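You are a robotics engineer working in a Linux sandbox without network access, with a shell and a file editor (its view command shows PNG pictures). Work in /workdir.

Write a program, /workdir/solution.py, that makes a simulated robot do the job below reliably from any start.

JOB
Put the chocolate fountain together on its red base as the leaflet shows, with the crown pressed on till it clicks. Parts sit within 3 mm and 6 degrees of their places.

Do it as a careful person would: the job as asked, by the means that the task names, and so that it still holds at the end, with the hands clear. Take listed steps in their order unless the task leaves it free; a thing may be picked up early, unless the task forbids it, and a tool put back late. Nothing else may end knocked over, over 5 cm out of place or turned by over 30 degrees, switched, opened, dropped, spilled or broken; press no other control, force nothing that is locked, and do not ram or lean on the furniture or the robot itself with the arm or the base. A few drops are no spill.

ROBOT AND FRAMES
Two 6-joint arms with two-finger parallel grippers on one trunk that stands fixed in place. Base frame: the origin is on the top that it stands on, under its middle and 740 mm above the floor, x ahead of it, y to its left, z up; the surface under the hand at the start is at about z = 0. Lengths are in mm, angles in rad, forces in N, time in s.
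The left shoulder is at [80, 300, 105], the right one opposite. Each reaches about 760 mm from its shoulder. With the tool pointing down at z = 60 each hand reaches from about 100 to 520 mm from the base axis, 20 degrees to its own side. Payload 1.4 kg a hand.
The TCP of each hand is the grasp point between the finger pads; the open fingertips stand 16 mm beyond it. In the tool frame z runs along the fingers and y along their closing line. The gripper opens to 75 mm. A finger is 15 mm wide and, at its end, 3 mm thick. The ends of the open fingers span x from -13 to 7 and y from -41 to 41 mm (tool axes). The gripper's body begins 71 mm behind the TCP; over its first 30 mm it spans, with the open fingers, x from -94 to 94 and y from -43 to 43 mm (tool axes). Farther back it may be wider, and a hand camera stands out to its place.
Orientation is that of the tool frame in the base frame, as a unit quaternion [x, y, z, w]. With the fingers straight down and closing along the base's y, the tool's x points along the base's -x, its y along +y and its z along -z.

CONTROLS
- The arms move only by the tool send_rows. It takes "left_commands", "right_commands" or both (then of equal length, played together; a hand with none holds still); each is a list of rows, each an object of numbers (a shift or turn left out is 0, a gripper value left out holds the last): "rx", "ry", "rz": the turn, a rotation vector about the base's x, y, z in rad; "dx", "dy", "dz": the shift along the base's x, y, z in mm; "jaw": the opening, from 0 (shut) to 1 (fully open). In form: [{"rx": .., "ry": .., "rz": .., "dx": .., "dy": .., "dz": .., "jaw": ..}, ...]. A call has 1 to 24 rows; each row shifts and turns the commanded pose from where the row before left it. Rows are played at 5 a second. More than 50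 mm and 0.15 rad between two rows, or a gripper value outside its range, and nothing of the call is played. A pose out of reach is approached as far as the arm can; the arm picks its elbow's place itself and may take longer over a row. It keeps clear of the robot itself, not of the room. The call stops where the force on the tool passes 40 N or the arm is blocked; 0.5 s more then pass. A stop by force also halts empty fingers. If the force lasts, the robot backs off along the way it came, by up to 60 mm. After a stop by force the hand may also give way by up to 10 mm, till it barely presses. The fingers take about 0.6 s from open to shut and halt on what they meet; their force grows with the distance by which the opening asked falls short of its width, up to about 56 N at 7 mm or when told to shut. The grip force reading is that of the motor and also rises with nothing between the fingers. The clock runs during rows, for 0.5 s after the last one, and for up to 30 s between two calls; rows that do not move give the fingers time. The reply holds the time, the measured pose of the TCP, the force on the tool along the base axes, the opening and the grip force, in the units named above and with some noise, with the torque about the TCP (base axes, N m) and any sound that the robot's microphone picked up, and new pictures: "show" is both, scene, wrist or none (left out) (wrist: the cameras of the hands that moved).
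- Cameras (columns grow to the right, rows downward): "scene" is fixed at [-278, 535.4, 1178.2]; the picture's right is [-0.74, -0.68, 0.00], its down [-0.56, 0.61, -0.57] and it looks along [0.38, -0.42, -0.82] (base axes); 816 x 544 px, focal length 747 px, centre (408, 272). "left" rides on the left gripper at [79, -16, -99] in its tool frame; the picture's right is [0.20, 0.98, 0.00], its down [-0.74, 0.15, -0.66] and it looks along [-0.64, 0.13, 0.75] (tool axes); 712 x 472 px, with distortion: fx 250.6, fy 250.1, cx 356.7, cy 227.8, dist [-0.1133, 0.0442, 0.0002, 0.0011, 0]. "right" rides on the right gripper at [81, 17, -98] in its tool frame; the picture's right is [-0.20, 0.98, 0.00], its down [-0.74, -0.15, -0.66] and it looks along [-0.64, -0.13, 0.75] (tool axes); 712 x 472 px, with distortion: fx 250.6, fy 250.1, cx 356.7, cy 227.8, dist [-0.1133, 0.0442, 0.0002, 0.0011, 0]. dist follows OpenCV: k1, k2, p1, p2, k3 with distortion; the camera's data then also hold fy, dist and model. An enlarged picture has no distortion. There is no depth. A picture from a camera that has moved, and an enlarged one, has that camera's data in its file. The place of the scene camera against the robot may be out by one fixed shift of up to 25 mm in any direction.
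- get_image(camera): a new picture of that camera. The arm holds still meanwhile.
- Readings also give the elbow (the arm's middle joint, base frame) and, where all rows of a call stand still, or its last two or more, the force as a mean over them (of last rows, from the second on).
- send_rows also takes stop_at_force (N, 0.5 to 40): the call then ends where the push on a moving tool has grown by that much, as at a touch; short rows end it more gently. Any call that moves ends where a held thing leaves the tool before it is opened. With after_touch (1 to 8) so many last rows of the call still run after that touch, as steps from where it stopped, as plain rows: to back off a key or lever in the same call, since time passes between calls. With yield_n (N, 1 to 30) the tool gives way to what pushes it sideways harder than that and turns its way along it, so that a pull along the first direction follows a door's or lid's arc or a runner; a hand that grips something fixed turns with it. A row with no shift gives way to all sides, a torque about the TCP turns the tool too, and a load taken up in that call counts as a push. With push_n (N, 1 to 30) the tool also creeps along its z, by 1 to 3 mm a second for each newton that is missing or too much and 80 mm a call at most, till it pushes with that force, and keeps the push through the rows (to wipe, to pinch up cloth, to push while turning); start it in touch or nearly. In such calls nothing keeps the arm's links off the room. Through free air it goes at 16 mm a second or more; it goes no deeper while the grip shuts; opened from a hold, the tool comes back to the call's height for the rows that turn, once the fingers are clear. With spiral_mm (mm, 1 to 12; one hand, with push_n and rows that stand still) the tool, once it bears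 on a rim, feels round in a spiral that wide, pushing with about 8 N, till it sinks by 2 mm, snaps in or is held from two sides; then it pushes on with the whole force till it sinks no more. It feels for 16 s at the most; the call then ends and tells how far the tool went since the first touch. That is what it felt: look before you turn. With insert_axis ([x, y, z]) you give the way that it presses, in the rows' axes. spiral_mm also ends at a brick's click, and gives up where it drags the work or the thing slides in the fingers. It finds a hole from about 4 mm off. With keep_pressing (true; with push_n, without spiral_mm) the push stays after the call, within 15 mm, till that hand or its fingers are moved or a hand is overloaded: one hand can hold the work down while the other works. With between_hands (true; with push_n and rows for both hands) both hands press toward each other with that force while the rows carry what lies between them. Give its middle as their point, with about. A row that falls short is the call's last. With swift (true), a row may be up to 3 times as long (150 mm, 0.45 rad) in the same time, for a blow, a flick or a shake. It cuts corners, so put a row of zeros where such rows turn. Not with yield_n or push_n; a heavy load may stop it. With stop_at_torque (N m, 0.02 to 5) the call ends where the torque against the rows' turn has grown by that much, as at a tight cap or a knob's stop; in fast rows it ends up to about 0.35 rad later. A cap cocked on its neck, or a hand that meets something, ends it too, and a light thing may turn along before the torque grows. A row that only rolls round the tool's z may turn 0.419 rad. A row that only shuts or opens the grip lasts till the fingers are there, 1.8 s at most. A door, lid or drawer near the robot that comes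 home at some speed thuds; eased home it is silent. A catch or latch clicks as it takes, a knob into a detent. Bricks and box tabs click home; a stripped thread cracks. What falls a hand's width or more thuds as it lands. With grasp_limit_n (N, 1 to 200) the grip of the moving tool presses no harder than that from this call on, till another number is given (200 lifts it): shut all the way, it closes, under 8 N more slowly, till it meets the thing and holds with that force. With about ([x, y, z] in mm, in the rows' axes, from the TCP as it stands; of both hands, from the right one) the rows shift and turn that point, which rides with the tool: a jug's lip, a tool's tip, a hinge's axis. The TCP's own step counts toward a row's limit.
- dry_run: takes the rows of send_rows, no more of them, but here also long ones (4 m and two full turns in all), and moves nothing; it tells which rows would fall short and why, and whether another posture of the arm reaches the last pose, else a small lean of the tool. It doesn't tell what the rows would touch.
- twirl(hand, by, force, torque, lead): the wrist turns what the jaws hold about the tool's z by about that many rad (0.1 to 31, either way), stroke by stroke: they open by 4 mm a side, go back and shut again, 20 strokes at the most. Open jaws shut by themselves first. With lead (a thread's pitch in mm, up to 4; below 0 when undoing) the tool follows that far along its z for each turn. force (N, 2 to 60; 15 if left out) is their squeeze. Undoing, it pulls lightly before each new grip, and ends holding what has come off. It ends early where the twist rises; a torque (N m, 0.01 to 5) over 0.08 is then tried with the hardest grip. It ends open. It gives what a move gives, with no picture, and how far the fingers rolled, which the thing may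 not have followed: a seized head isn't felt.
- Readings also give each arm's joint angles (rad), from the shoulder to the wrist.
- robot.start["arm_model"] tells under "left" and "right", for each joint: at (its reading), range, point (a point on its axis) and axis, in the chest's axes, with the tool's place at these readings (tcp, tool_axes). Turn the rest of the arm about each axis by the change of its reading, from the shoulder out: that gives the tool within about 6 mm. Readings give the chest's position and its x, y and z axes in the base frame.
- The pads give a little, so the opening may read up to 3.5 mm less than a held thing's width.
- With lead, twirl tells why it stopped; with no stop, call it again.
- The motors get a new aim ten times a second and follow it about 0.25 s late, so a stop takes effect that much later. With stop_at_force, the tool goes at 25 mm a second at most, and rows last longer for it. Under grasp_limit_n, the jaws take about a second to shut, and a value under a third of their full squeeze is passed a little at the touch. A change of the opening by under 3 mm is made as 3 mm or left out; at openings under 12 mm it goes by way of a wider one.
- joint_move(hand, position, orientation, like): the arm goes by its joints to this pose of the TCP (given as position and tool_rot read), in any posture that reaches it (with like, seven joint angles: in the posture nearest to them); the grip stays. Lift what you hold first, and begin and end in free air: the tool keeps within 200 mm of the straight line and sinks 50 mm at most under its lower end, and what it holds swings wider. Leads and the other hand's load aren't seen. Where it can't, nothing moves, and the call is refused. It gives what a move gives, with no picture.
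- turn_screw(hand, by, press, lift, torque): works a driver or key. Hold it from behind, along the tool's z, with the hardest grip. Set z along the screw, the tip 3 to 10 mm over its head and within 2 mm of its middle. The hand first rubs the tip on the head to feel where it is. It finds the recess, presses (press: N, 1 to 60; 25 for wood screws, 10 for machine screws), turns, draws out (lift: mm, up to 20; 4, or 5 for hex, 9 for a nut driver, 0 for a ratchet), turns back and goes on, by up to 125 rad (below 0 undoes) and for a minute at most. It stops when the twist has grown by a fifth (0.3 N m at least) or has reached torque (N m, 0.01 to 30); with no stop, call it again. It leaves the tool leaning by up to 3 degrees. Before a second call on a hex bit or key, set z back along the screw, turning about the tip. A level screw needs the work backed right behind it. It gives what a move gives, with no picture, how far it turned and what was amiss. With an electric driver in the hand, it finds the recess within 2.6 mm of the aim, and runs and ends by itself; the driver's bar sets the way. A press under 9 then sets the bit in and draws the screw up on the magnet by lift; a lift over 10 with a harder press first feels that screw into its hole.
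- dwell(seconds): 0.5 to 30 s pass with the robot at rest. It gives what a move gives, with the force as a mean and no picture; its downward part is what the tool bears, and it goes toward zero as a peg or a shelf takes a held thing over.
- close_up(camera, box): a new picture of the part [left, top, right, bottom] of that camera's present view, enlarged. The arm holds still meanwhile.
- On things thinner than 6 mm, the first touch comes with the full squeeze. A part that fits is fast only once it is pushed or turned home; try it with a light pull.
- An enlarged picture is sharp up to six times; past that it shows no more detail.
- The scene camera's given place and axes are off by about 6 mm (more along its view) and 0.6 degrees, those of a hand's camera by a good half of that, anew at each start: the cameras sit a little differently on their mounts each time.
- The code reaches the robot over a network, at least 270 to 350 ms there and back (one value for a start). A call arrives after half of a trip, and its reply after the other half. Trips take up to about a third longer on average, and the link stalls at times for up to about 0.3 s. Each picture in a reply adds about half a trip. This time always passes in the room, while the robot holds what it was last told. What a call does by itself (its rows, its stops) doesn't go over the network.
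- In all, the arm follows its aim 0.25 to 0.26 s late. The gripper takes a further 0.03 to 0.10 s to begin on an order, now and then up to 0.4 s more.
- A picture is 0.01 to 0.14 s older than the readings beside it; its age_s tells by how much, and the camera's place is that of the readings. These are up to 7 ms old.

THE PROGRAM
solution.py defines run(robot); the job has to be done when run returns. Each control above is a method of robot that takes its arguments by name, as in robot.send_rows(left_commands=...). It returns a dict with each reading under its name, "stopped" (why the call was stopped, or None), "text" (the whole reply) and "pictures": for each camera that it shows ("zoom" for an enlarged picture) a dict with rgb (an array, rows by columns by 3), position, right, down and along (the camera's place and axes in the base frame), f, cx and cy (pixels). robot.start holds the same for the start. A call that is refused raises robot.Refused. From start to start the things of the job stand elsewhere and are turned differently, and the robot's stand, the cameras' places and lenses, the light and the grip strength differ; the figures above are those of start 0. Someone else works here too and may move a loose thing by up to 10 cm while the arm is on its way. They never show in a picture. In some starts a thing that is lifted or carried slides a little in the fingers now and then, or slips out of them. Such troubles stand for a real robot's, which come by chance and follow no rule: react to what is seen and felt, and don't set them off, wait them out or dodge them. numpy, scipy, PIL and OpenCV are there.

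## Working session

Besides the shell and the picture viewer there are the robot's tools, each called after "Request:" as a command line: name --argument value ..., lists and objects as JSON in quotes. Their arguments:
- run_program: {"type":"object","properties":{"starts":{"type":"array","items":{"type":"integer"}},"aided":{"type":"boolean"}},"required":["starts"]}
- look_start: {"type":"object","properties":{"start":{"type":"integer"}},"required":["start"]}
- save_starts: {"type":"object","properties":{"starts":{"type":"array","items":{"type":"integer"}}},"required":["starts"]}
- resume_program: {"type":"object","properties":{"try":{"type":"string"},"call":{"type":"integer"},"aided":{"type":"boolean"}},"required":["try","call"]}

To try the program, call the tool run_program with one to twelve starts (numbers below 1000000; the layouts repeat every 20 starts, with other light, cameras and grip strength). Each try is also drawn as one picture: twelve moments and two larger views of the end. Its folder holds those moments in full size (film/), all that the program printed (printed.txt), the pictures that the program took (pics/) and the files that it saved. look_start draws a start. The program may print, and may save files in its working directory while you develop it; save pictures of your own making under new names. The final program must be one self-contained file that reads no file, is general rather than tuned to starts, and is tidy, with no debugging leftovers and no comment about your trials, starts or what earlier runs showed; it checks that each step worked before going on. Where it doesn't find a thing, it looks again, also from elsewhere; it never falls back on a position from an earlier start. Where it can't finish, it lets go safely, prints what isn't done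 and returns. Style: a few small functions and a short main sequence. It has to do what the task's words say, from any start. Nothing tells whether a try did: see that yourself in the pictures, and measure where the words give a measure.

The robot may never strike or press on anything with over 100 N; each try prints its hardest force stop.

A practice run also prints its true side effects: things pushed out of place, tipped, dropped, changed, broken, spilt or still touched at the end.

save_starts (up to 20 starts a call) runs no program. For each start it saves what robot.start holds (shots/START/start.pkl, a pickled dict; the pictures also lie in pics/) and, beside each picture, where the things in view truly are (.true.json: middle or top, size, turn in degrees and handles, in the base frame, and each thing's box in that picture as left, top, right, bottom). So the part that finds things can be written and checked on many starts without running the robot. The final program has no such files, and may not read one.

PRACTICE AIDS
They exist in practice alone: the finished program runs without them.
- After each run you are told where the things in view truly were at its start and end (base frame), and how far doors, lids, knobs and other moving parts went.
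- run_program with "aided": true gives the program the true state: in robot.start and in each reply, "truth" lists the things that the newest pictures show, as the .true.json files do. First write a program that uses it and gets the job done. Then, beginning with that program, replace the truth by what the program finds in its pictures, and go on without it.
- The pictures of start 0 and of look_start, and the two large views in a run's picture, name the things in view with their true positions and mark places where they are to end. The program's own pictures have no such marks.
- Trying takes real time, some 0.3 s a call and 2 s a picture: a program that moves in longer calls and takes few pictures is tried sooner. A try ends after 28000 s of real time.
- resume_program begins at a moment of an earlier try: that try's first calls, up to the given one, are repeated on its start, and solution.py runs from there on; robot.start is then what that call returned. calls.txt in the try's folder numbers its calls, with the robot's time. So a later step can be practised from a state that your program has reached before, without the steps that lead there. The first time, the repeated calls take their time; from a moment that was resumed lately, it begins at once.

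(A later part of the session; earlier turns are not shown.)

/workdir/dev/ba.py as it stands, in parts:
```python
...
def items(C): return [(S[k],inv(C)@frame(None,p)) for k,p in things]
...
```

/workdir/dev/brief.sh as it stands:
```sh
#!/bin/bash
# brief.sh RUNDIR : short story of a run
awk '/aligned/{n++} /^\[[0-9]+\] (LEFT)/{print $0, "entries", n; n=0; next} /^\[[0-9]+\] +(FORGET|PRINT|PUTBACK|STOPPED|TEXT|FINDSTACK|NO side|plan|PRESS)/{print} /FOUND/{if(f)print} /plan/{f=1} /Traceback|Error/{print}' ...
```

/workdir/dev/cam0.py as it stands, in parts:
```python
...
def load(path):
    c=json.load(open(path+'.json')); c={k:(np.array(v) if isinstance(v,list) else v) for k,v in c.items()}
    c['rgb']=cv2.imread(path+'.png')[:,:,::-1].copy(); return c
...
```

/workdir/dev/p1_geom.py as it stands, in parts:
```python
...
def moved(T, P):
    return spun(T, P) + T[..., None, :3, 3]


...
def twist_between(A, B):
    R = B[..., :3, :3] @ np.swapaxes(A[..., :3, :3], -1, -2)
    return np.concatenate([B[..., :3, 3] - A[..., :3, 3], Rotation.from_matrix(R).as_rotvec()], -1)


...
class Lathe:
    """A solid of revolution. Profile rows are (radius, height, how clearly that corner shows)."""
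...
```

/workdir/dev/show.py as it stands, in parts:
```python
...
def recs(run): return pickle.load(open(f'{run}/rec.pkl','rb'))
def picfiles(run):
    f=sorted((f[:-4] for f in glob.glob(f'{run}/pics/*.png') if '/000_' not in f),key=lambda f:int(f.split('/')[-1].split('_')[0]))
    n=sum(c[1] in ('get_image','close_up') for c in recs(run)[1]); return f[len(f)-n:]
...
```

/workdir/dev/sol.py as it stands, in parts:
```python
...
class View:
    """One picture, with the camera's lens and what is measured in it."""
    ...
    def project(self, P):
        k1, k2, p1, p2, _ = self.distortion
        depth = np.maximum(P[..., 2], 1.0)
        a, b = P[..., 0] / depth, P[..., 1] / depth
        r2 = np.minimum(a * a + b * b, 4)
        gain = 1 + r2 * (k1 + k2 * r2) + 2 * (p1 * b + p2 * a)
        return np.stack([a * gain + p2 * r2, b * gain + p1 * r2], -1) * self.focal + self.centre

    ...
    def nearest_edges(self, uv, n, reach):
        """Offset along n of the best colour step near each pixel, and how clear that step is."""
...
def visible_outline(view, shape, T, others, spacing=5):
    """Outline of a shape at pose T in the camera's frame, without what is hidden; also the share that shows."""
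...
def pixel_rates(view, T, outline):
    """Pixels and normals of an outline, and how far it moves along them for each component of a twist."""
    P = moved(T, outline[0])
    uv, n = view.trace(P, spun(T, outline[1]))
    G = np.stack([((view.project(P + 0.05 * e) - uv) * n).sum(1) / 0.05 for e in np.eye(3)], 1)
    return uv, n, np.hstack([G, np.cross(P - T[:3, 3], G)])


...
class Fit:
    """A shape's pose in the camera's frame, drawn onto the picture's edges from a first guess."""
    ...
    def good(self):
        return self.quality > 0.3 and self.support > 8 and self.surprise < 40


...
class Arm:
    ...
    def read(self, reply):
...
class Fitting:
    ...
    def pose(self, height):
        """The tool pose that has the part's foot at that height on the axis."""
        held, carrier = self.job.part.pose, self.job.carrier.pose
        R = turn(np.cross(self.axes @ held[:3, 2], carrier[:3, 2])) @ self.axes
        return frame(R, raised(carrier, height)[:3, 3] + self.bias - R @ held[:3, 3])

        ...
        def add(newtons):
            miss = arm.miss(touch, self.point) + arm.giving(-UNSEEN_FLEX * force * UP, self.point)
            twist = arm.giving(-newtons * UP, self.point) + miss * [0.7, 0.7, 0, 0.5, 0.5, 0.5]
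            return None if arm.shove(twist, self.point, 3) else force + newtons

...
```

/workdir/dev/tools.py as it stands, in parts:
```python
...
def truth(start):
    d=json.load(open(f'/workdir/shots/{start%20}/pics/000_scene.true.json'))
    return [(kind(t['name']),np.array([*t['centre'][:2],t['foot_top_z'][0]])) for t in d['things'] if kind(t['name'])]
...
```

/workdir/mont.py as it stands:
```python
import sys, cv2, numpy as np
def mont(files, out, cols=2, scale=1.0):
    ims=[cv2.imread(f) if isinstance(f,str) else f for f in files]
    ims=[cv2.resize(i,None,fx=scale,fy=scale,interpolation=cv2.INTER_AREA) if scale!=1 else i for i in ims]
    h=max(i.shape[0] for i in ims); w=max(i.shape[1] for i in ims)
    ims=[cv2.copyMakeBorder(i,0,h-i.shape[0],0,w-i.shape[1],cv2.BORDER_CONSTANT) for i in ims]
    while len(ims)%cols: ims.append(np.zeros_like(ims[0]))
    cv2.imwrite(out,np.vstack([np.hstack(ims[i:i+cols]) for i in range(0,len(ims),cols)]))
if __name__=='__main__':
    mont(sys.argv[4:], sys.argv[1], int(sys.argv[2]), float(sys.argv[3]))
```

```bash
cd /workdir/dev; ./brief.sh ../runs/015_start110 130 | tail -32; grep -n "sleeve" ../runs/015_start110/log.txt | grep fit | awk '{print}' | cut -c1-170 | head -70
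```

```text
[73] plan basin left [ 42.  -36.4 -56.3] [308.  227.1   5.1]
[120] LEFT basin True rel [ 0.4  0.5 69.3] tilt [ 0.  -0.1] world [289.1 -45.2  69. ] [0.3 0.1] entries 1
[131] FOUND large tier [ 264.1 -398.6    5. ]
[171] FOUND first sleeve [ 379.5 -431.4    5. ]
[179] plan auger right [36.  32.9 48. ] [ 377.4 -284.1    4.9]
[183] FORGET first sleeve [ 379.2 -432.1    4.9]
[225] LEFT auger True rel [ 0.1 -0.5 90.5] tilt [-0.   0.1] world [290.6 -44.9  90.4] [ 0.2 -0.1] entries 1
[283] plan tower right [29.  46.3 48. ] [ 376.2 -207.4    4.8]
[358] LEFT tower True rel [ 0.3 -0.2 74.7] tilt [ 0.3 -0. ] world [289.8 -44.6  74.6] [0.3 0.2] entries 2
[367] FOUND first sleeve [ 380.7 -434.2    4.2]
[405] FOUND second sleeve [ 378.3 -358.7    5. ]
[405] plan large tier right [33.   3.7 48. ] [ 263.  -400.2    3.3]
[463] LEFT large tier True rel [-0.4 -0.7 46.7] tilt [ 0.3 -0.1] world [290.7 -44.1 121.2] [ 0.4 -0. ] entries 1
[463] plan first sleeve right [ 37.  -72.8  48. ] [ 380.8 -434.6    3.1]
[473] FORGET first sleeve [ 381.3 -434.5    3. ]
[474] PRINT the first sleeve is not where it was
[528] PRINT the first sleeve is not to be found
[582] PRINT the first sleeve is not to be found
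[636] PRINT the first sleeve is not to be found
[690] PRINT the first sleeve is not to be found
[699] FOUND first sleeve [ 380.4 -434.3    4.1]
[699] plan first sleeve right [ 37.  -72.7  48.1] [ 380.4 -434.3    4.1]
[705] FORGET first sleeve [ 379.8 -434.4    3.3]
[706] PRINT the first sleeve is not where it was
[707] PRINT Not in place: first sleeve, middle tier, second sleeve, small tier, crown
17:[9]     fit p3 l first sleeve q0.29 n16 t0.18 s4 sh1.00 BAD d [ 18.4   1.2 -18.2  -2.8   2.8   0.3] sd [35.8 34.1 15.3] at [392.8 380.5 -13.2]
18:[9]     fit p3 l first sleeve q0.34 n21 t0.11 s13 sh1.00 ok d [124.  -14.5   5.5  -0.7  -3.4  -0.9] sd [35.8 33.2 10. ] at [373.  374.1  10.5]
19:[9]     fit p3 l first sleeve q0.16 n9 t0.17 s25 sh1.00 BAD d [ 33.2 -17.3 -48.8   4.5   8.3   0.4] sd [35.9 33.4 12.4] at [344.3 204.2 -43.8]
20:[9]     fit p3 l first sleeve q0.13 n5 t0.17 s12 sh1.00 BAD d [137.5  -9.5  27.2  -1.9  -5.1   4. ] sd [39.8 33.6 21.7] at [505.2 -53.9  32.2]
59:[14]     fit p7 l first sleeve q0.22 n8 t0.00 s1 sh1.00 BAD d [ 9.3 -7.   0.2 -0.  -0.   0. ] sd [14.9 14.8  2.9] at [ 260.4 -261.5    5.2]
60:[14]     fit p7 l first sleeve q0.12 n5 t0.30 s0 sh1.00 BAD d [-0.5  3.2 -0.5  0.   0.   0.1] sd [13.7 15.1  2.7] at [485.3 -32.    4.5]
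61:[14]     fit p7 l first sleeve q0.12 n7 t0.80 s0 sh1.00 BAD d [ 2.3 -3.  -0.1  0.  -0.  -0. ] sd [13.8 13.8  2.5] at [225.8 -39.5   4.9]
86:[18]     fit p9 r first sleeve q0.34 n20 t1.00 s0 sh1.00 ok d [ 1.6 -0.1 -1.8  0.1  0.1  0. ] sd [18.6 17.4  3.1] at [ 392.2 -363.3    3.2]
87:[18]     fit p9 r first sleeve q0.32 n18 t1.00 s0 sh1.00 ok d [ 2.2 -0.1 -1.2  0.1 -0.   0.1] sd [19.5 17.5  3.3] at [ 396.4 -438.9    3.8]
88:[18]     fit p9 r first sleeve q0.35 n23 t0.29 s1 sh0.92 ok d [-3.2 -0.8  2.3 -0.1 -0.1 -0.1] sd [17.6 16.8  3. ] at [ 265.3 -248.6    7.3]
89:[18]     fit p9 r first sleeve q0.27 n19 t0.17 s1 sh1.00 BAD d [ 0.6  0.3  2.5 -0.1 -0.1 -0. ] sd [19.2 16.9  3.2] at [ 274.4 -405.     7.5]
112:[22]     fit p13 r first sleeve q0.37 n105 t1.00 s1 sh1.00 ok d [-9.7  3.8 -0.9  0.  -0.1 -0.1] sd [17.5 16.5  2.6] at [ 382.9 -358.4    4.1]
113:[23]     fit p14 r first sleeve q0.41 n107 t1.00 s1 sh1.00 ok d [-12.6   5.7   0.1  -0.    0.   -0.4] sd [18.3 16.6  2.6] at [ 384.6 -431.8    5.1]
117:[25]     fit p15 r first sleeve q0.37 n20 t1.00 s1 sh1.00 ok d [ 1.2 -0.5 -2.2  0.   0.   0.1] sd [13.5 13.   2.4] at [ 382.8 -361.5    2.8]
118:[25]     fit p15 r first sleeve q0.24 n17 t0.25 s0 sh1.00 BAD d [ 1.8  0.9  0.2 -0.  -0.  -0. ] sd [13.1 12.9  2.3] at [ 263.5 -246.6    5.2]
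119:[25]     fit p15 r first sleeve q0.27 n12 t0.13 s11 sh1.00 BAD d [42.  -8.8  0.7 -0.  -0.  -0.2] sd [13.3 13.6  2.5] at [518.4 -21.7   5.7]
130:[27]     fit p17 r first sleeve q0.34 n86 t1.00 s0 sh1.00 ok d [-1.3  4.  -0.3 -0.   0.1  0. ] sd [13.4 12.9  2.3] at [ 379.4 -359.     4.7]
139:[31]     fit p19 l first sleeve q0.19 n7 t0.08 s2 sh1.00 BAD d [19.2  1.8  0.7  0.  -0.   0. ] sd [13.1 13.1  2.7] at [513.4 -44.    5.7]
144:[33]     fit p20 l first sleeve q0.14 n6 t0.00 s0 sh1.00 BAD d [ 3.3 -1.  -0.2  0.  -0.  -0. ] sd [12.5 12.7  2.6] at [495.7 164.3   4.8]
145:[33]     fit p20 l first sleeve q0.12 n4 t0.31 s0 sh1.00 BAD d [ 1.3 -2.3  0.8 -0.  -0.  -0. ] sd [12.8 12.8  2.7] at [491.9 -26.8   5.8]
151:[35]     fit p21 l first sleeve q0.22 n15 t0.09 s0 sh0.92 BAD d [-4.3 -0.6 -0.7 -0.  -0.   0. ] sd [12.4 12.4  2.2] at [202.5 417.3   4.3]
152:[35]     fit p21 l first sleeve q0.12 n4 t0.28 s1 sh0.72 BAD d [11.1 -2.4 -0.  -0.  -0.  -0.2] sd [13.  13.5  2.7] at [396.6 715.2   5. ]
158:[38]     fit p22 r first sleeve q0.15 n7 t0.39 s0 sh1.00 BAD d [-2.8  0.2 -0.5  0.  -0.  -0. ] sd [13.  13.2  2.5] at [476.8 -38.1   4.5]
159:[38]     fit p22 r first sleeve q0.16 n7 t0.67 s0 sh0.96 BAD d [1.7 5.6 0.  0.  0.  0. ] sd [13.4 13.   2.5] at [248.5 153.    5. ]
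163:[40]     fit p23 r first sleeve q0.25 n14 t1.00 s0 sh1.00 BAD d [ 2.3 -1.1 -0.7  0.  -0.   0. ] sd [12.8 12.5  2.4] at [ 380.2 -432.4    4.3]
164:[40]     fit p23 r first sleeve q0.40 n24 t1.00 s0 sh1.00 ok d [-0.5 -2.1 -0.5  0.   0.  -0. ] sd [12.6 12.5  2.4] at [ 379.5 -359.2    4.5]
165:[40]     fit p23 r first sleeve q0.09 n4 t0.37 s0 sh1.00 BAD d [-0.5 -0.9 -0.2  0.   0.  -0. ] sd [12.8 12.8  2.6] at [478.3 -42.6   4.8]
166:[40]     fit p23 r first sleeve q0.28 n16 t1.00 s6 sh1.00 BAD d [-25.5  15.7   0.    0.    0.   -0.2] sd [12.8 12.6  2.4] at [ 379.8 -432.3    5. ]
170:[41]     fit p24 r first sleeve q0.41 n111 t0.96 s1 sh1.00 ok d [ 0.7  0.3 -1.8  0.   0.2 -0.1] sd [12.6 12.5  2.4] at [ 380.2 -359.     3.2]
174:[43]     fit p25 r first sleeve q0.34 n20 t1.00 s1 sh1.00 ok d [ 1.7  1.9 -2.7 -0.   0.  -0. ] sd [12.3 12.6  2.2] at [ 380.5 -358.4    2.3]
175:[43]     fit p25 r first sleeve q0.32 n18 t1.00 s1 sh1.00 ok d [ 1.2  0.7 -2.2  0.   0.  -0. ] sd [12.4 12.8  2.3] at [ 380.9 -433.1    2.8]
176:[43]     fit p25 r first sleeve q0.30 n22 t0.26 s0 sh1.00 ok d [-1.5  0.7 -0.3 -0.  -0.  -0. ] sd [12.4 12.4  2.2] at [ 266.2 -398.7    4.7]
177:[43]     fit p25 r first sleeve q0.31 n18 t1.00 s7 sh1.00 ok d [30.5 13.  -2.1  0.  -0.   0.3] sd [12.3 12.7  2.2] at [ 380.7 -433.1    2.9]
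182:[44]     fit p26 r first sleeve q0.40 n112 t1.00 s0 sh1.00 ok d [-1.  -1.  -0.9  0.  -0.1 -0. ] sd [12.3 12.6  2.3] at [ 379.1 -358.4    4.1]
183:[45]     fit p27 r first sleeve q0.36 n98 t1.00 s1 sh1.00 ok d [-0.9  0.6 -1.6 -0.  -0.1 -0. ] sd [12.4 12.8  2.3] at [ 380.6 -432.     3.4]
187:[48]     fit p28 l first sleeve q0.70 n8 t0.55 s13 sh0.20 ok d [-36.9 -10.1  -3.    0.    0.1   0.1] sd [12.1 12.5  2.4] at [369.2 387.    2. ]
188:[48]     fit p28 l first sleeve q0.09 n4 t0.25 s0 sh1.00 BAD d [ 1.2  6.9  0.4  0.  -0.   0.1] sd [13.2 12.9  2.8] at [191.  744.5   5.4]
189:[48]     fit p28 l first sleeve q0.11 n5 t0.06 s0 sh1.00 BAD d [ 4.8  1.1 -0.1 -0.  -0.  -0. ] sd [12.4 13.1  2.8] at [498.6 564.    4.9]
196:[50]     fit p29 l first sleeve q0.16 n8 t0.00 s0 sh1.00 BAD d [ 4.8 -2.7 -1.3  0.   0.  -0. ] sd [12.4 12.3  2.4] at [496.2 162.9   3.7]
197:[50]     fit p29 l first sleeve q0.14 n5 t0.28 s0 sh0.84 BAD d [-1.9  1.3  0.1  0.   0.   0. ] sd [12.5 12.5  2.6] at [495.9 -30.4   5.1]
202:[52]     fit p30 l first sleeve q0.20 n7 t0.17 s7 sh1.00 BAD d [24.5 16.4  1.3  0.  -0.1  0.1] sd [12.5 12.4  2.6] at [514.8 -43.1   6.3]
205:[55]     fit p31 l first sleeve q0.20 n4 t0.65 s2 sh0.61 BAD d [  9.9 -16.4   2.3  -0.1  -0.1  -0.4] sd [12.8 14.5  3.7] at [511.  721.7   7.3]
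206:[55]     fit p31 l first sleeve q0.17 n7 t0.08 s0 sh1.00 BAD d [-1.   0.5 -0.2 -0.   0.   0. ] sd [12.6 13.6  3.2] at [454.4 567.9   4.8]
207:[55]     fit p31 l first sleeve q0.18 n8 t0.06 s0 sh1.00 BAD d [ 2.6  0.6  1.1 -0.  -0.1  0. ] sd [12.7 13.6  3.3] at [496.9 544.3   6.1]
208:[55]     fit p31 l first sleeve q0.11 n6 t0.00 s0 sh1.00 BAD d [ 2.8 -3.2 -0.4 -0.   0.  -0.1] sd [12.7 13.3  2.8] at [135.2 656.1   4.6]
216:[57]     fit p32 l first sleeve q0.09 n4 t0.38 s0 sh1.00 BAD d [-0.   1.4 -0.1  0.   0.   0. ] sd [12.4 12.5  2.8] at [495.1 -29.9   4.9]
217:[57]     fit p32 l first sleeve q0.09 n5 t0.00 s0 sh1.00 BAD d [ 2.2  0.8 -1.3 -0.   0.  -0. ] sd [12.3 12.3  2.7] at [492.7 165.5   3.7]
218:[57]     fit p32 l first sleeve q0.20 n8 t0.00 s21 sh1.00 BAD d [ 44.5 -29.3   2.5  -0.1  -0.1   0. ] sd [12.5 12.6  2.9] at [ 530.3 -152.4    7.5]
219:[57]     fit p32 l first sleeve q0.17 n9 t0.00 s7 sh1.00 BAD d [16.4 28.6  0.5 -0.  -0.   0.3] sd [12.3 12.3  2.6] at [488.7 165.4   5.5]
226:[60]     fit p33 r first sleeve q0.39 n23 t1.00 s0 sh1.00 ok d [ 1.4  1.7  0.1 -0.   0.   0. ] sd [12.2 12.5  2.5] at [ 380.6 -431.6    5.1]
227:[60]     fit p33 r first sleeve q0.39 n23 t1.00 s6 sh1.00 ok d [-28.3  -9.8   0.   -0.    0.1  -0.3] sd [12.2 12.7  2.5] at [ 380.7 -431.7    5. ]
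228:[60]     fit p33 r first sleeve q0.39 n23 t1.00 s9 sh1.00 ok d [ 21.5 -30.7   0.5  -0.   -0.   -0.4] sd [12.1 12.5  2.4] at [ 380.4 -431.5    5.5]
229:[60]     fit p33 r first sleeve q0.39 n23 t1.00 s8 sh1.00 ok d [32.6 10.1  0.1  0.  -0.   0.3] sd [12.1 12.4  2.4] at [ 380.7 -431.6    5.1]
234:[61]     fit p34 r first sleeve q0.38 n100 t0.98 s1 sh1.00 ok d [ 0.8  0.7 -1.6 -0.1  0.2 -0. ] sd [12.2 12.5  2.5] at [ 381.8 -431.7    3.4]
239:[63]     fit p35 r first sleeve q0.41 n24 t1.00 s0 sh1.00 ok d [ 2.4 -3.2 -1.4  0.  -0.   0. ] sd [12.4 12.1  2.3] at [ 379.8 -359.4    3.6]
240:[63]     fit p35 r first sleeve q0.43 n24 t1.00 s1 sh1.00 ok d [ 0.8 -0.7 -1.7  0.  -0.   0. ] sd [12.6 12.2  2.4] at [ 381.2 -433.3    3.3]
241:[63]     fit p35 r first sleeve q0.13 n6 t0.31 s0 sh1.00 BAD d [-0.6 -1.  -0.8 -0.   0.  -0. ] sd [12.4 12.5  2.4] at [482.8 -37.7   4.2]
242:[63]     fit p35 r first sleeve q0.18 n8 t0.75 s0 sh0.96 BAD d [-1.5 -6.   0.6  0.  -0.  -0. ] sd [12.8 12.3  2.4] at [266.5 142.6   5.6]
244:[64]     fit p36 r first sleeve q0.38 n97 t1.00 s1 sh1.00 ok d [-1.   2.3 -0.4 -0.2  0.  -0. ] sd [12.6 12.2  2.4] at [ 379.7 -431.3    4.6]
245:[65]     fit p37 r first sleeve q0.40 n109 t0.97 s1 sh1.00 ok d [-0.5  1.1 -0.9 -0.1 -0.1 -0. ] sd [12.4 12.1  2.3] at [ 379.  -358.4    4.1]
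249:[67]     fit p38 r first sleeve q0.26 n10 t0.15 s11 sh1.00 BAD d [ 30.3 -26.5   0.7  -0.   -0.   -0.1] sd [12.4 12.5  2.5] at [518.5 -22.9   5.7]
250:[67]     fit p38 r first sleeve q0.09 n4 t0.74 s0 sh0.91 BAD d [ 1.7 -1.3  0.2  0.  -0.  -0. ] sd [12.4 12.6  2.5] at [266.1 144.4   5.2]
252:[70]     fit p39 r first sleeve q0.38 n18 t1.00 s0 sh0.84 ok d [ 0.7 -0.7 -0.3  0.   0.  -0. ] sd [12.5 12.9  2.7] at [ 381.5 -432.8    4.7]
253:[70]     fit p39 r first sleeve q0.39 n19 t1.00 s6 sh0.84 ok d [-17.8 -25.7  -1.   -0.1   0.1  -0.3] sd [12.5 13.   2.8] at [ 382.4 -433.     4. ]
254:[70]     fit p39 r first sleeve q0.38 n18 t1.00 s6 sh0.84 ok d [ 6.4 29.6 -0.   0.1 -0.   0.5] sd [12.4 12.9  2.7] at [ 381.2 -432.7    5. ]
255:[70]     fit p39 r first sleeve q0.38 n18 t1.00 s6 sh0.84 ok d [-27.9  12.   -0.4   0.    0.    0.4] sd [12.5 13.   2.8] at [ 381.7 -432.8    4.6]
260:[71]     fit p40 r first sleeve q0.39 n92 t1.00 s2 sh0.88 ok d [-0.9 -1.2  0.6 -0.  -0.4 -0. ] sd [12.5 12.9  2.8] at [ 381.  -432.6    5.6]
265:[73]     fit p41 r first sleeve q0.23 n11 t0.19 s8 sh1.00 BAD d [32.1  7.8  0.5  0.  -0.  -0.1] sd [12.3 12.5  2.5] at [511.8 -25.3   5.5]
266:[73]     fit p41 r first sleeve q0.13 n6 t0.00 s1 sh0.80 BAD d [-7.7  5.8 -0.3  0.   0.  -0. ] sd [12.5 12.4  2.6] at [ 484.4 -327.6    4.7]
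267:[73]     fit p41 r first sleeve q0.12 n4 t0.00 s0 sh1.00 BAD d [-0.9  0.2 -0.1 -0.  -0.   0. ] sd [13.  12.8  2.7] at [453.5 176.2   4.9]
```

```bash
cd /workdir/dev; cat show.py; grep -n "sleeve" ../runs/015_start110/log.txt | grep -E "\[(18[0-3]|46[3-9]|47[0-4]|70[0-6])\]" | cut -c1-170
```

```text
from tools import *
import sol as S, cam0
def recs(run): return pickle.load(open(f'{run}/rec.pkl','rb'))
def picfiles(run):
    f=sorted((f[:-4] for f in glob.glob(f'{run}/pics/*.png') if '/000_' not in f),key=lambda f:int(f.split('/')[-1].split('_')[0]))
    n=sum(c[1] in ('get_image','close_up') for c in recs(run)[1]); return f[len(f)-n:]
def show(run,pics,out='/workdir/pics/dbg.png',cols=3,scale=0.85,only=None):
    R,_=recs(run); files=picfiles(run); ims=[]; off=max([r['pic'] for r in R]+[0])-len(files) if False else 0
    for p in pics:
        v=S.View(cam0.load(files[p-1])); im=np.ascontiguousarray(v.rgb[:,:,::-1]).copy()
        for r in R:
            if r['pic']==p and (not only or only in r['name']):
                f=r['fit']; ok=f and f.quality
                overlay(S,v,[(r['shape'],f.pose if ok else r['T0'],r['others'])],1,(255,255,0) if ok and f.good() else (0,0,255),im)
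        cv2.putText(im,str(p),(5,460),0,0.8,(0,255,255),2); ims.append(im)
    mont(ims,out,cols,scale)
if __name__=='__main__':
    a=sys.argv; show(glob.glob('/workdir/runs/'+a[1]+'*')[0],[int(x) for x in a[2].split(',')],cols=int(a[3]) if len(a)>3 else 3,scale=float(a[4]) if len(a)>4 else 0.8)
507:[183]     fit p87 r first sleeve q0.25 n27 t0.99 s2 sh1.00 BAD d [ 1.7 -1.6 -0.8  0.1  0.1  0.1] sd [1.6 1.4 1. ] at [ 381.5 -432.7    4.1]
511:[183]     fit p87 r first sleeve q0.28 n30 t0.98 s2 sh1.00 BAD d [ 1.9 -3.4 -1.6  0.1  0.5  0. ] sd [8.1 8.1 1.3] at [ 382.3 -434.5    3.4]
512:[183] FORGET first sleeve [ 379.2 -432.1    4.9]
1047:[463] plan first sleeve right [ 37.  -72.8  48. ] [ 380.8 -434.6    3.1]
1051:[469]     fit p186 r first sleeve q0.37 n47 t1.00 s3 sh1.00 ok d [ 3.9 -5.9 -0.2 -0.4 -0.1 -0.5] sd [3.3 4.1 3.2] at [ 375.7 -439.5    2.8]
1052:[469]     fit p186 r second sleeve q0.48 n22 t0.31 s5 sh0.26 ok d [ 0.4 -3.5  1.1 -0.   0.  -0.1] sd [1.7 1.9 1.1] at [ 379.4 -361.2    3.1]
1053:[471]     fit p187 r first sleeve q0.61 n246 t0.95 s5 sh0.84 ok d [-0.9 -0.7  1.8 -0.3 -0.2  0.2] sd [2.1 1.9 1.1] at [ 380.8 -433.6    4.7]
1054:[471]     fit p187 r second sleeve q0.48 n105 t0.82 s5 sh0.39 ok d [-0.9 -0.9  0.9  0.4 -0.2 -0. ] sd [1.  0.8 0.7] at [ 380.2 -359.8    3.3]
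1055:[473]     fit p188 r second sleeve q0.77 n83 t1.00 s0 sh0.32 ok d [ 0. -0. -0. -0. -0. -0.] sd [0.8 0.8 0.7] at [ 381.  -360.6    2.5]
1056:[473] FORGET first sleeve [ 381.3 -434.5    3. ]
1057:[474] PRINT the first sleeve is not where it was
1651:[701]     fit p297 r first sleeve q0.36 n43 t1.00 s2 sh1.00 ok d [ 3.8  0.3  1.5  0.2 -0.2 -0.2] sd [2.9 3.9 2.9] at [ 381.4 -438.     5.6]
1652:[703]     fit p298 r first sleeve q0.57 n235 t0.98 s6 sh0.87 ok d [-3.1  0.4  1.8 -0.4 -0.   0.2] sd [2.2 1.9 1.3] at [ 380.4 -432.7    6.1]
1653:[703]     fit p298 r second sleeve q0.42 n74 t0.72 s3 sh0.32 ok d [-0.7  0.9  2.   0.2 -0.   0. ] sd [1.4 1.8 1.3] at [ 381.  -360.2    4.6]
1654:[705]     fit p299 r second sleeve q0.77 n85 t1.00 s1 sh0.33 ok d [-0.4 -0.5  0.3 -0.   0.   0. ] sd [0.8 0.8 0.8] at [ 379.6 -360.7    3. ]
1655:[705] FORGET first sleeve [ 379.8 -434.4    3.3]
1656:[706] PRINT the first sleeve is not where it was
```

```bash
cd /workdir/dev; python3 show.py 015_start110 13,14,87,186,187,188 3 0.75
```

```text
(no output)
```

View /workdir/pics/dbg.png

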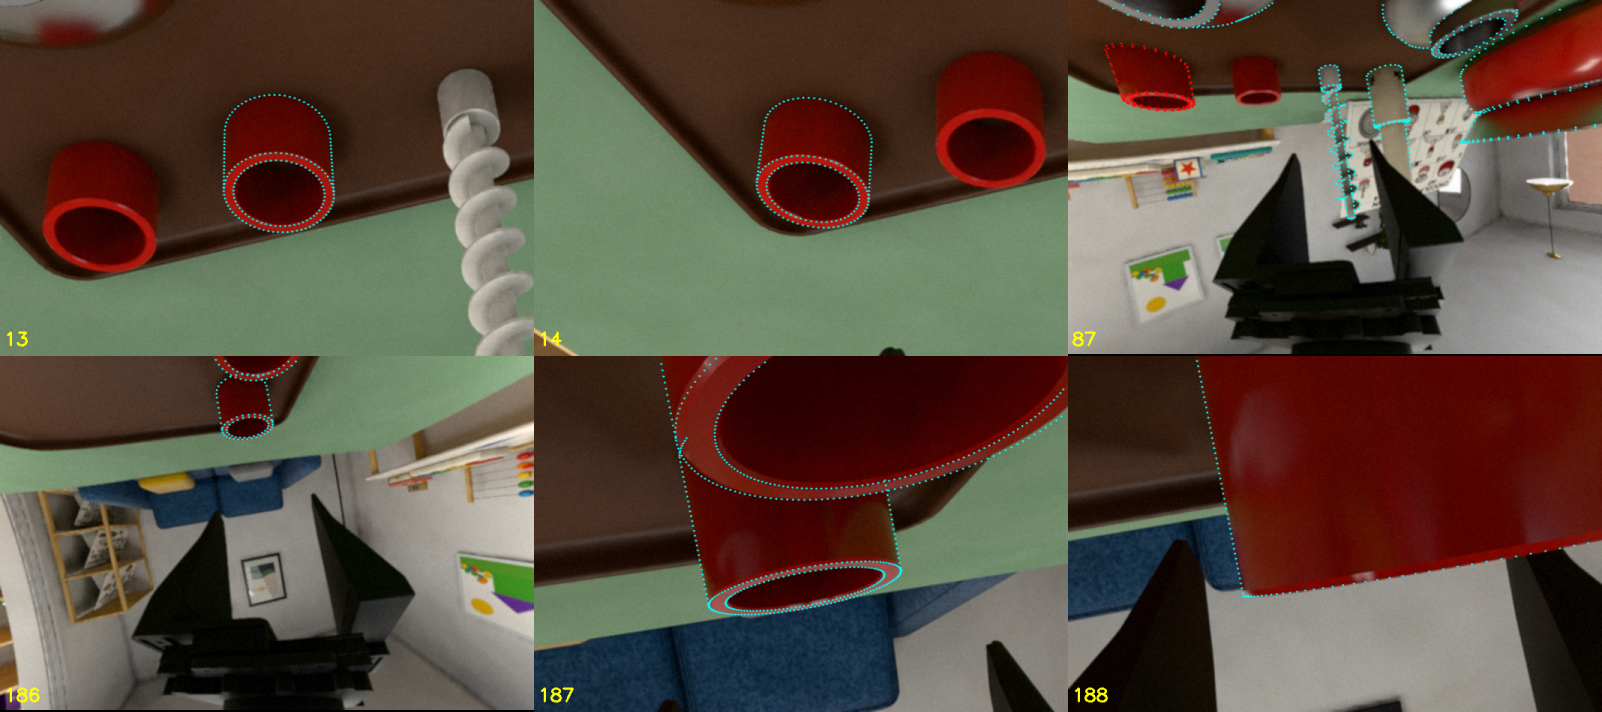

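```bash
cd /workdir/dev; cat > t_sl.py <<'E'
from show import *
import sys
np.set_printoptions(precision=2,suppress=True,linewidth=200)
rows=[]
for run in sorted(glob.glob('/workdir/runs/015_*')):
    R,_=recs(run); files=picfiles(run); n=0; acc=[]
    for r in R:
        f=r['fit']
        if 'sleeve' in r['name'] and not r['held'] and f and f.quality and f.tint>0.9 and f.share>0.8 and f.support>60 and (r['cam']@f.pose)[2,3]<20 and n<3:
            n+=1; v=S.View(cam0.load(files[r['pic']-1]))
            o,_=S.visible_outline(v,S.SLEEVE,f.pose,r['others'],4); uv,nn,rates=S.pixel_rates(v,f.pose,o)
            off,cl=v.nearest_edges(uv,nn,5); P=o[0]; rad=np.hypot(P[:,0],P[:,1])
            mid=v.project(S.moved(f.pose,np.column_stack([0*rad,0*rad,P[:,2]]))); sg=np.sign(((uv-mid)*nn).sum(1)); scale=v.focal[0]/np.linalg.norm(f.pose[:3,3])
            G=dict(foot=P[:,2]<0.01,side=(P[:,2]>0.01)&(P[:,2]<29.9),out=(P[:,2]>29.9)&(rad>19),inn=(P[:,2]>29.9)&(rad<19))
            print(run[-3:],r['pic'],f'q{f.quality:.2f} px/mm {scale:.1f}',' '.join(f"{k} {np.median((off*sg)[m]):+.1f}±{np.std((off*sg)[m]):.1f} c{cl[m].mean():.2f}" for k,m in G.items() if m.any()))
E
python3 t_sl.py
```

```text
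103 13 q0.47 px/mm 2.9 foot -0.2±0.3 c0.90 side +0.4±0.5 c0.89 out +0.2±1.1 c0.93 inn -1.8±1.1 c0.94
103 13 q0.47 px/mm 2.9 foot -0.2±0.3 c0.90 side +0.4±0.5 c0.88 out +0.1±1.2 c0.93 inn -1.8±1.2 c0.94
103 14 q0.49 px/mm 3.1 foot -0.2±0.3 c0.90 side +0.5±0.4 c0.88 out +0.4±1.1 c0.92 inn -1.8±1.1 c0.94
104 13 q0.46 px/mm 3.1 foot -0.4±0.3 c0.95 side +0.5±0.4 c0.90 out +0.4±1.0 c0.92 inn -1.5±1.0 c0.96
104 13 q0.46 px/mm 3.1 foot -0.5±0.3 c0.95 side +0.5±0.4 c0.91 out +0.3±1.0 c0.92 inn -1.5±1.0 c0.96
104 14 q0.48 px/mm 2.9 foot -0.4±0.3 c0.93 side +0.3±0.4 c0.89 out +0.4±1.0 c0.94 inn -1.0±1.1 c0.95
106 13 q0.39 px/mm 3.1 foot -0.5±0.4 c0.83 side +0.6±0.5 c0.81 out +0.5±1.0 c0.91 inn -1.6±0.9 c0.94
106 15 q0.41 px/mm 2.9 foot -0.7±0.7 c0.79 side +0.2±0.5 c0.79 out +0.3±1.0 c0.92 inn -1.6±1.0 c0.93
106 17 q0.35 px/mm 2.7 foot -1.5±1.2 c0.82 side +0.2±1.0 c0.84 out +0.2±0.8 c0.92 inn -2.0±1.1 c0.94
107 14 q0.53 px/mm 2.9 foot -0.2±0.3 c0.85 side +0.1±0.3 c0.88 out +0.0±1.4 c0.93 inn -0.0±1.3 c0.94
107 14 q0.49 px/mm 2.9 foot -1.6±0.7 c0.84 side +0.2±0.3 c0.88 out +0.1±0.3 c0.94 inn -1.4±0.6 c0.96
107 15 q0.51 px/mm 3.1 foot -0.2±0.3 c0.84 side +0.2±0.3 c0.88 out +0.2±1.3 c0.94 inn -0.0±1.4 c0.95
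108 13 q0.37 px/mm 3.2 foot -1.1±0.7 c0.86 side +0.4±0.3 c0.87 out +0.5±0.4 c0.94 inn -1.5±0.5 c0.95
108 14 q0.41 px/mm 3.1 foot -1.5±0.8 c0.84 side +0.2±0.3 c0.86 out +0.2±0.3 c0.92 inn -1.7±0.5 c0.94
108 16 q0.43 px/mm 2.9 foot -1.5±1.2 c0.82 side +0.0±0.3 c0.85 out +0.1±0.4 c0.92 inn -1.9±0.9 c0.96
109 12 q0.46 px/mm 3.2 foot -0.4±0.4 c0.89 side +0.6±0.5 c0.88 out +0.6±0.8 c0.92 inn -1.3±0.9 c0.96
109 12 q0.45 px/mm 3.2 foot -0.4±0.4 c0.89 side +0.5±0.5 c0.88 out +0.6±0.8 c0.92 inn -1.4±0.8 c0.96
109 14 q0.44 px/mm 3.0 foot -0.6±0.3 c0.89 side +0.5±0.5 c0.87 out +0.4±0.9 c0.95 inn -1.5±0.9 c0.95
110 13 q0.37 px/mm 3.1 foot -0.4±0.4 c0.81 side +0.5±0.5 c0.85 out +0.6±0.9 c0.90 inn -1.5±0.8 c0.94
110 14 q0.41 px/mm 2.9 foot -0.4±0.8 c0.83 side +0.2±0.4 c0.81 out +0.5±1.1 c0.91 inn -1.4±1.3 c0.94
110 17 q0.34 px/mm 2.8 foot -2.1±1.2 c0.82 side +0.2±0.5 c0.81 out +0.1±0.6 c0.91 inn -2.3±1.0 c0.93
111 11 q0.45 px/mm 3.1 foot -0.4±0.3 c0.91 side +0.5±0.4 c0.88 out +0.5±0.8 c0.94 inn -1.5±0.8 c0.96
111 11 q0.47 px/mm 3.1 foot -0.3±0.3 c0.91 side +0.5±0.4 c0.88 out +0.6±1.0 c0.94 inn -1.6±1.0 c0.96
111 12 q0.44 px/mm 2.9 foot -0.9±0.5 c0.86 side +0.3±0.3 c0.86 out +0.5±0.7 c0.93 inn -1.4±0.8 c0.95
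113 14 q0.45 px/mm 2.9 foot -0.4±0.3 c0.89 side +0.5±0.4 c0.89 out +0.6±0.9 c0.93 inn -1.4±1.0 c0.95
113 14 q0.44 px/mm 2.9 foot -0.4±0.3 c0.89 side +0.4±0.4 c0.89 out +0.6±0.9 c0.93 inn -1.4±1.0 c0.95
113 15 q0.44 px/mm 2.7 foot -0.4±0.3 c0.88 side +0.4±0.3 c0.91 out +0.3±1.0 c0.93 inn -1.0±1.2 c0.94
115 13 q0.46 px/mm 3.4 foot -1.0±0.5 c0.89 side +0.2±0.3 c0.89 out +0.4±0.6 c0.94 inn -1.7±0.7 c0.95
115 13 q0.49 px/mm 3.4 foot -0.3±0.3 c0.90 side +0.2±0.2 c0.89 out +0.3±1.2 c0.94 inn -1.8±1.3 c0.95
117 14 q0.34 px/mm 2.9 foot -0.2±0.6 c0.86 side +1.3±1.3 c0.85 out +1.6±1.3 c0.90 inn -0.0±1.6 c0.94
117 15 q0.36 px/mm 3.0 foot -0.3±0.6 c0.87 side +1.1±0.9 c0.88 out +1.7±1.2 c0.92 inn +0.0±1.4 c0.95
117 17 q0.36 px/mm 2.9 foot -0.3±0.5 c0.88 side +0.7±0.6 c0.89 out +0.5±1.5 c0.90 inn -1.2±1.5 c0.96
122 13 q0.40 px/mm 2.7 foot -1.2±0.7 c0.86 side +0.1±0.4 c0.89 out +0.3±0.8 c0.94 inn -0.6±1.2 c0.92
122 14 q0.45 px/mm 2.9 foot -0.4±0.5 c0.87 side +0.3±0.4 c0.89 out +0.5±1.0 c0.92 inn -0.4±1.3 c0.94
122 14 q0.50 px/mm 2.9 foot -0.3±0.4 c0.86 side +0.2±0.4 c0.89 out +0.4±1.3 c0.92 inn +0.0±1.3 c0.93
```

```bash
cd /workdir/dev; cat > t_sl2.py <<'E'
from show import *
import sys
np.set_printoptions(precision=2,suppress=True,linewidth=200)
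cases=[]
for run in sorted(glob.glob('/workdir/runs/015_*')):
    R,_=recs(run); files=picfiles(run); seen=set()
    for r in R:
        f=r['fit']
        if 'sleeve' in r['name'] and f and f.quality and f.tint>0.85 and f.share>0.5 and f.support>45 and r['pic'] not in seen:
            seen.add(r['pic']); kind='held' if r['held'] else 'loose' if (r['cam']@f.pose)[2,3]<20 else 'stack'
            cases.append((kind,files[r['pic']-1],r))
import random; random.seed(0); random.shuffle(cases)
sel=[[c for c in cases if c[0]==k][:22] for k in ('loose','held','stack')]
views={c[1]:S.View(cam0.load(c[1])) for s in sel for c in s}
def ev(ri,ro,h,ch=0.0):
    sh=S.Lathe("red",[(ri,0,0),(ro,0,1),(ro,h,1),(ri,h,1),(ri,0,0)],0.9); out=[]
    for s in sel:
        out.append(np.mean([S.Fit(views[p],sh,r['T0'],r['cov']+np.diag([1,1,1,0,0,0]),r['others'],S.twist_between(r['T0'],r['fit'].pose)).quality for _,p,r in s]))
    print(ri,ro,h,np.array(out),flush=True)
print([len(s) for s in sel])
for a in [(17,20.5,30),(16.5,20.5,30),(16.2,20.5,30),(16.0,20.5,30),(16.3,20.7,30),(16.3,20.3,30),(16.3,20.5,29.5),(16.3,20.5,29),(16.3,20.5,30.5)]: ev(*a)
E
python3 t_sl2.py; grep -h -A8 '"red spacer sleeve"' ../shots/3/*scene*.true.json ../shots/3/pics/*scene*.true.json 2>/dev/null | head -c 600
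```

```text
[22, 22, 22]
17 20.5 30 [0.46 0.66 0.51]
16.5 20.5 30 [0.51 0.66 0.49]
16.2 20.5 30 [0.5  0.66 0.5 ]
16.0 20.5 30 [0.45 0.66 0.51]
16.3 20.7 30 [0.51 0.66 0.51]
16.3 20.3 30 [0.49 0.6  0.47]
16.3 20.5 29.5 [0.56 0.62 0.46]
16.3 20.5 29 [0.6  0.58 0.45]
16.3 20.5 30.5 [0.45 0.57 0.5 ]
{"time_s": 0.0, "things": [{"name": "red fountain base", "centre": [290.0, -50.0, 54.0], "size": [150.0, 150.0, 108.0], "yaw": -90.0, "tilt": 0, "foot_top_z": [0.0, 108.0], "box": [350, 221, 426, 295]}, {"name": "steel fountain basin", "centre": [310.0, 210.0, 24.0], "size": [168.0, 168.0, 38.0], "yaw": 179.0, "tilt": 0, "foot_top_z": [5.0, 43.0], "box": [262, 316, 340, 402]}, {"name": "white spiral auger", "centre": [375.0, -290.0, 88.0], "size": [23.0, 23.0, 165.0], "yaw": 180.0, "tilt": 0, "foot_top_z": [5.0, 170.0], "box": [396, 113, 408, 175]}, {"name": "cream fountain tower", "centre": [
```

```bash
cd /workdir/dev; python3 - <<'E'
exec(open('t_sl2.py').read().split("def ev")[0])
def ev(prof):
    sh=S.Lathe("red",prof,0.9); out=[]
    for s in sel:
        out.append(np.mean([S.Fit(views[p],sh,r['T0'],r['cov']+np.diag([1,1,1,0,0,0]),r['others'],S.twist_between(r['T0'],r['fit'].pose)).quality for _,p,r in s]))
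    print(prof,np.array(out),flush=True)
for ri,ro,b,t,c1,c2 in [(16.4,20.6,1,0,1,0),(16.4,20.6,1.5,0,1,0),(16.4,20.6,1,0.6,1,0),(16.4,20.6,1,0.6,0,1),(16.4,20.6,1,1,1,0),(16.4,20.6,1,1,0,1),(16.4,20.6,0.7,0.4,1,0),(16.6,20.7,1,0,1,0)]:
    top=[(ro,30-t,c1),(ro-t,30,c2)] if t else [(ro,30,1)]
    ev([(ri,0,0),(ro-b,0,0),(ro,b,0)]+top+[(ri,30,1),(ri,0,0)])
E
```

```text
[(16.4, 0, 0), (19.6, 0, 0), (20.6, 1, 0), (20.6, 30, 1), (16.4, 30, 1), (16.4, 0, 0)] [0.59 0.66 0.45]
[(16.4, 0, 0), (19.1, 0, 0), (20.6, 1.5, 0), (20.6, 30, 1), (16.4, 30, 1), (16.4, 0, 0)] [0.54 0.64 0.41]
[(16.4, 0, 0), (19.6, 0, 0), (20.6, 1, 0), (20.6, 29.4, 1), (20.0, 30, 0), (16.4, 30, 1), (16.4, 0, 0)] [0.49 0.61 0.49]
[(16.4, 0, 0), (19.6, 0, 0), (20.6, 1, 0), (20.6, 29.4, 0), (20.0, 30, 1), (16.4, 30, 1), (16.4, 0, 0)] [0.47 0.67 0.5 ]
[(16.4, 0, 0), (19.6, 0, 0), (20.6, 1, 0), (20.6, 29, 1), (19.6, 30, 0), (16.4, 30, 1), (16.4, 0, 0)] [0.46 0.56 0.38]
[(16.4, 0, 0), (19.6, 0, 0), (20.6, 1, 0), (20.6, 29, 0), (19.6, 30, 1), (16.4, 30, 1), (16.4, 0, 0)] [0.47 0.66 0.52]
[(16.4, 0, 0), (19.900000000000002, 0, 0), (20.6, 0.7, 0), (20.6, 29.6, 1), (20.200000000000003, 30, 0), (16.4, 30, 1), (16.4, 0, 0)] [0.55 0.58 0.56]
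[(16.6, 0, 0), (19.7, 0, 0), (20.7, 1, 0), (20.7, 30, 1), (16.6, 30, 1), (16.6, 0, 0)] [0.58 0.65 0.43]
```

```bash
cd /workdir/dev; grep -l -i "slipped" ../runs/*/log.txt; python3 - <<'E'
from tools import *
import re
np.set_printoptions(precision=0,suppress=True,linewidth=200)
for run in sorted(glob.glob('/workdir/runs/0*')):
    try: L=open(run+'/log.txt').read()
    except: continue
    st=int(run.split('start')[1].split('_')[0]); tr=truth(st%20); out=[]
    for m in re.finditer(r'\] plan (.*?) (left|right) \[.*?\] \[(.*?)\]',L):
        p=np.array(m[3].split(),float); c=[x for n,x in tr if n in m[1]]
        d=min(((p-x)[:2] for x in c),key=np.linalg.norm)
        out.append(f"{m[1].split()[0][:3]}{d[0]:+.0f}{d[1]:+.0f}")
    if out: print(run.split('/')[-1],' '.join(out[:12]))
E
ls ../runs/015_start104
```

```text
009_start8 bas+0+5 aug+11+7
011_start8 bas+2+5 aug+5+5 tow+5+5
012_start8 tow+5+5 lar+6+4 fir+7+4 mid+5+4 sec+7+4 sma+3+5 cro+3+5
013_start8 cro+3+5
014_start101 bas+11+2 aug+15+1 tow+15+1 lar+15-1 fir+16-0 mid+14+0 sec+18-2 sma+13+1 cro+13+2
014_start102 bas+3+0 aug+7+1 aug+9+1 tow+6+1 lar+8-1 fir+9-0 fir+9-0 fir+9-0 fir+9-0 fir+9-0 fir+9-0
014_start105 bas-2-0 aug-3-0 tow-3-0 lar-4-1 fir-3-1 mid-4-0 sec-3-2 sma+0-2 cro+1+0
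015_start103 bas-8+1 aug-8-1 tow-8-1 lar-8-2 lar-10-2 lar-10-2 lar-7-5 lar-7-5 fir-1-2 fir+1-4 mid-8+1 sec-7-0
015_start104 bas+18-0 aug+19-1 tow+19-0 lar+18-1 fir+20-1 mid+19+0 sec+20-3 sma+21-1 cro+20-1 cro+21+1 cro+21+2 cro+21+2
015_start106 bas+2-4 aug-1-5 tow-0-5 lar-1-5 lar-1-5 lar-2-5 fir+2-5 mid-0-4 sec+2-7 sma+4-6 cro+5-4
015_start107 bas-6-6 aug-7-4 tow-8-4 lar-8-5 fir-7-5 mid-8-4 sec-8-6 sma-5-5 cro-5-4
015_start108 bas+4+4 aug+6+5 tow+5+5 lar+6+4 fir+8+3 mid+5+5 sec+7+4 sma+6+6 cro+5+5
015_start109 bas-14+3 aug-6+2 tow-8+2 lar-6+1 fir-6+2 mid-8+2 sec-5+1 sma-12+2 cro-11+1
015_start110 bas-4+5 aug+2+6 tow+1+6 lar+3+3 fir+6+3 fir+5+4
015_start111 bas-11+0 aug-3-2 tow-3-1 lar-2-3 fir-2-2 mid-4-1 sec-1-4 sma-7+0 cro-6+0
015_start113 bas-7-0 aug-3+2 tow-5+1 lar-2-0 fir-0-0 fir-0-0 fir-0-0 fir-0-0 fir-0-0 fir-0-0
015_start115 bas-12+2 bas-11+2 bas-11+3 bas-11+4 bas-12+4 bas-10+1
015_start117 bas+5-0 aug+7+0 tow+6+1 lar+8-0 fir+8+0 mid+6+1 sec+8-1 sma+3+2 cro+2+0
015_start122 bas+3-1 aug+5+0 tow+4+0 lar+6-1 fir+8-1 mid+5+0 sec+7+0 sma+1+1 cro+2+0
calls.txt
film
film.png
log.txt
pics
printed.txt
rec.pkl
snap_1.pkl
snap_2.pkl
snap_3.pkl
snap_4.pkl
snap_5.pkl
snap_6.pkl
snap_7.pkl
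snap_8.pkl
snap_9.pkl
solution.py
```

```bash
cd /workdir/dev; python3 - <<'E'
from show import *
import re
np.set_printoptions(precision=1,suppress=True,linewidth=200)
for run in sorted(glob.glob('/workdir/runs/01[45]*')):
    R,C=recs(run); out=[]; last={}
    for r in R:
        f=r['fit']
        if r['held'] and f and f.quality and f.good():
            d=S.twist_between(r['T0'],f.pose)
            own=np.linalg.norm(f.pose[:3,3])<190
            if own and (np.linalg.norm(d[:3])>3.5 or np.linalg.norm(np.cross(d[3:],f.pose[:3,2]))>0.06): out.append(f"{r['call']}:{r['name'][:5]} {np.linalg.norm(d[:3]):.0f}mm {57*np.linalg.norm(np.cross(d[3:],f.pose[:3,2])):.0f}°")
    heard=[(c[0],c[3]['heard']) for c in C if c[3].get('heard')]
    print(run[-3:],'; '.join(out),heard)
E
```

```text
101  [(536, 'snap')]
102  []
105  [(766, 'snap')]
103 598:small 4mm 1° [(714, 'snap')]
104 585:crown 25mm 4° [(604, 'thud')]
106  [(770, 'snap')]
107 390:first 4mm 1° [(666, 'snap')]
108 417:secon 4mm 0° [(573, 'snap')]
109  [(579, 'snap')]
110  []
111 62:basin 1mm 4° [(534, 'snap')]
113  []
115  []
117  [(613, 'snap')]
122 468:small 4mm 1° [(553, 'snap')]
```

```bash
cd /workdir/dev; python3 - <<'E'
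from show import *
n=0
for run in sorted(glob.glob('/workdir/runs/015*')):
    R,C=recs(run)
    for c in C:
        t=c[3].get('text','')
        if 'reach' in t:
            n+=1
            if n%4==1: print(run[-3:],c[0],len(c[2].get('left_commands') or c[2].get('right_commands')),[l for l in t.split('\n') if 'reach' in l or 'row' in l][0][:420])
print(n,list(c[3]))
E
cat ed.py
```

```text
103 262 12 right hand out of reach, approached as far as the arm can: row 6 (row 6: the arm would meet the robot's body; short by 3.0 mm and 0.0 rad)
103 301 4 right hand out of reach, approached as far as the arm can: row 3 (row 3: the arm would meet the robot's body; short by 5.0 mm and 0.0 rad)
104 525 5 left hand out of reach, approached as far as the arm can: row 1 (row 1: the arm would meet the robot's body; short by 13.0 mm and 0.0 rad)
104 533 18 left hand out of reach, approached as far as the arm can: row 1 (row 1: joint 4 at its end (1 is at the shoulder); short by 13.0 mm and 0.0 rad)
104 541 5 left hand out of reach, approached as far as the arm can: row 1 (row 1: the arm would meet the robot's body; short by 19.0 mm and 0.0 rad)
104 548 5 left hand out of reach, approached as far as the arm can: row 1 (row 1: the arm would meet the robot's body; short by 15.0 mm and 0.0 rad)
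104 556 23 left hand out of reach, approached as far as the arm can: row 1 (row 1: joint 4 at its end (1 is at the shoulder); short by 14.0 mm and 0.0 rad)
104 611 10 left hand out of reach, approached as far as the arm can: row 1 (row 1: the arm would meet the robot's body; short by 9.0 mm and 0.035 rad)
104 626 13 left hand out of reach, approached as far as the arm can: row 1 (row 1: the arm would meet the robot's body; short by 4.0 mm and 0.07 rad)
106 260 3 right hand out of reach, approached as far as the arm can: row 2 (row 2: the arm would meet the robot's body; short by 4.0 mm and 0.0 rad)
106 273 5 right hand out of reach, approached as far as the arm can: row 1 (row 1: the arm would meet the robot's body; short by 7.0 mm and 0.0 rad)
106 282 18 right hand out of reach, approached as far as the arm can: row 1 (row 1: joint 4 at its end (1 is at the shoulder); short by 4.0 mm and 0.052 rad)
106 345 24 right hand out of reach, approached as far as the arm can: row 3 (row 3: the arm can't take that pose from this posture; short by 6.0 mm and 0.035 rad)
110 410 5 right hand out of reach, approached as far as the arm can: row 4 (row 4: the arm would meet the robot's body; short by 7.0 mm and 0.0 rad)
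53 ['stopped', 'text', 'time', 'left_position', 'left_tool_rot', 'left_wrist_force', 'left_moment', 'left_opening', 'left_grip_force', 'left_joint angles', 'left_elbow', 'right_position', 'right_tool_rot', 'right_wrist_force', 'right_moment', 'right_opening', 'right_grip_force', 'right_joint angles', 'right_elbow', "right joints allow a turn about the tool's z of", 'chest position', 'chest axes']
def sub(path,a,b,cnt=1):
    s=open(path).read(); assert a in s,(path,a); open(path,'w').write(s.replace(a,b,cnt))
def between(path,a,b,new):
    s=open(path).read(); i=s.index(a); j=s.index(b,i) if b else len(s); open(path,'w').write(s[:i]+new+s[j:])
```

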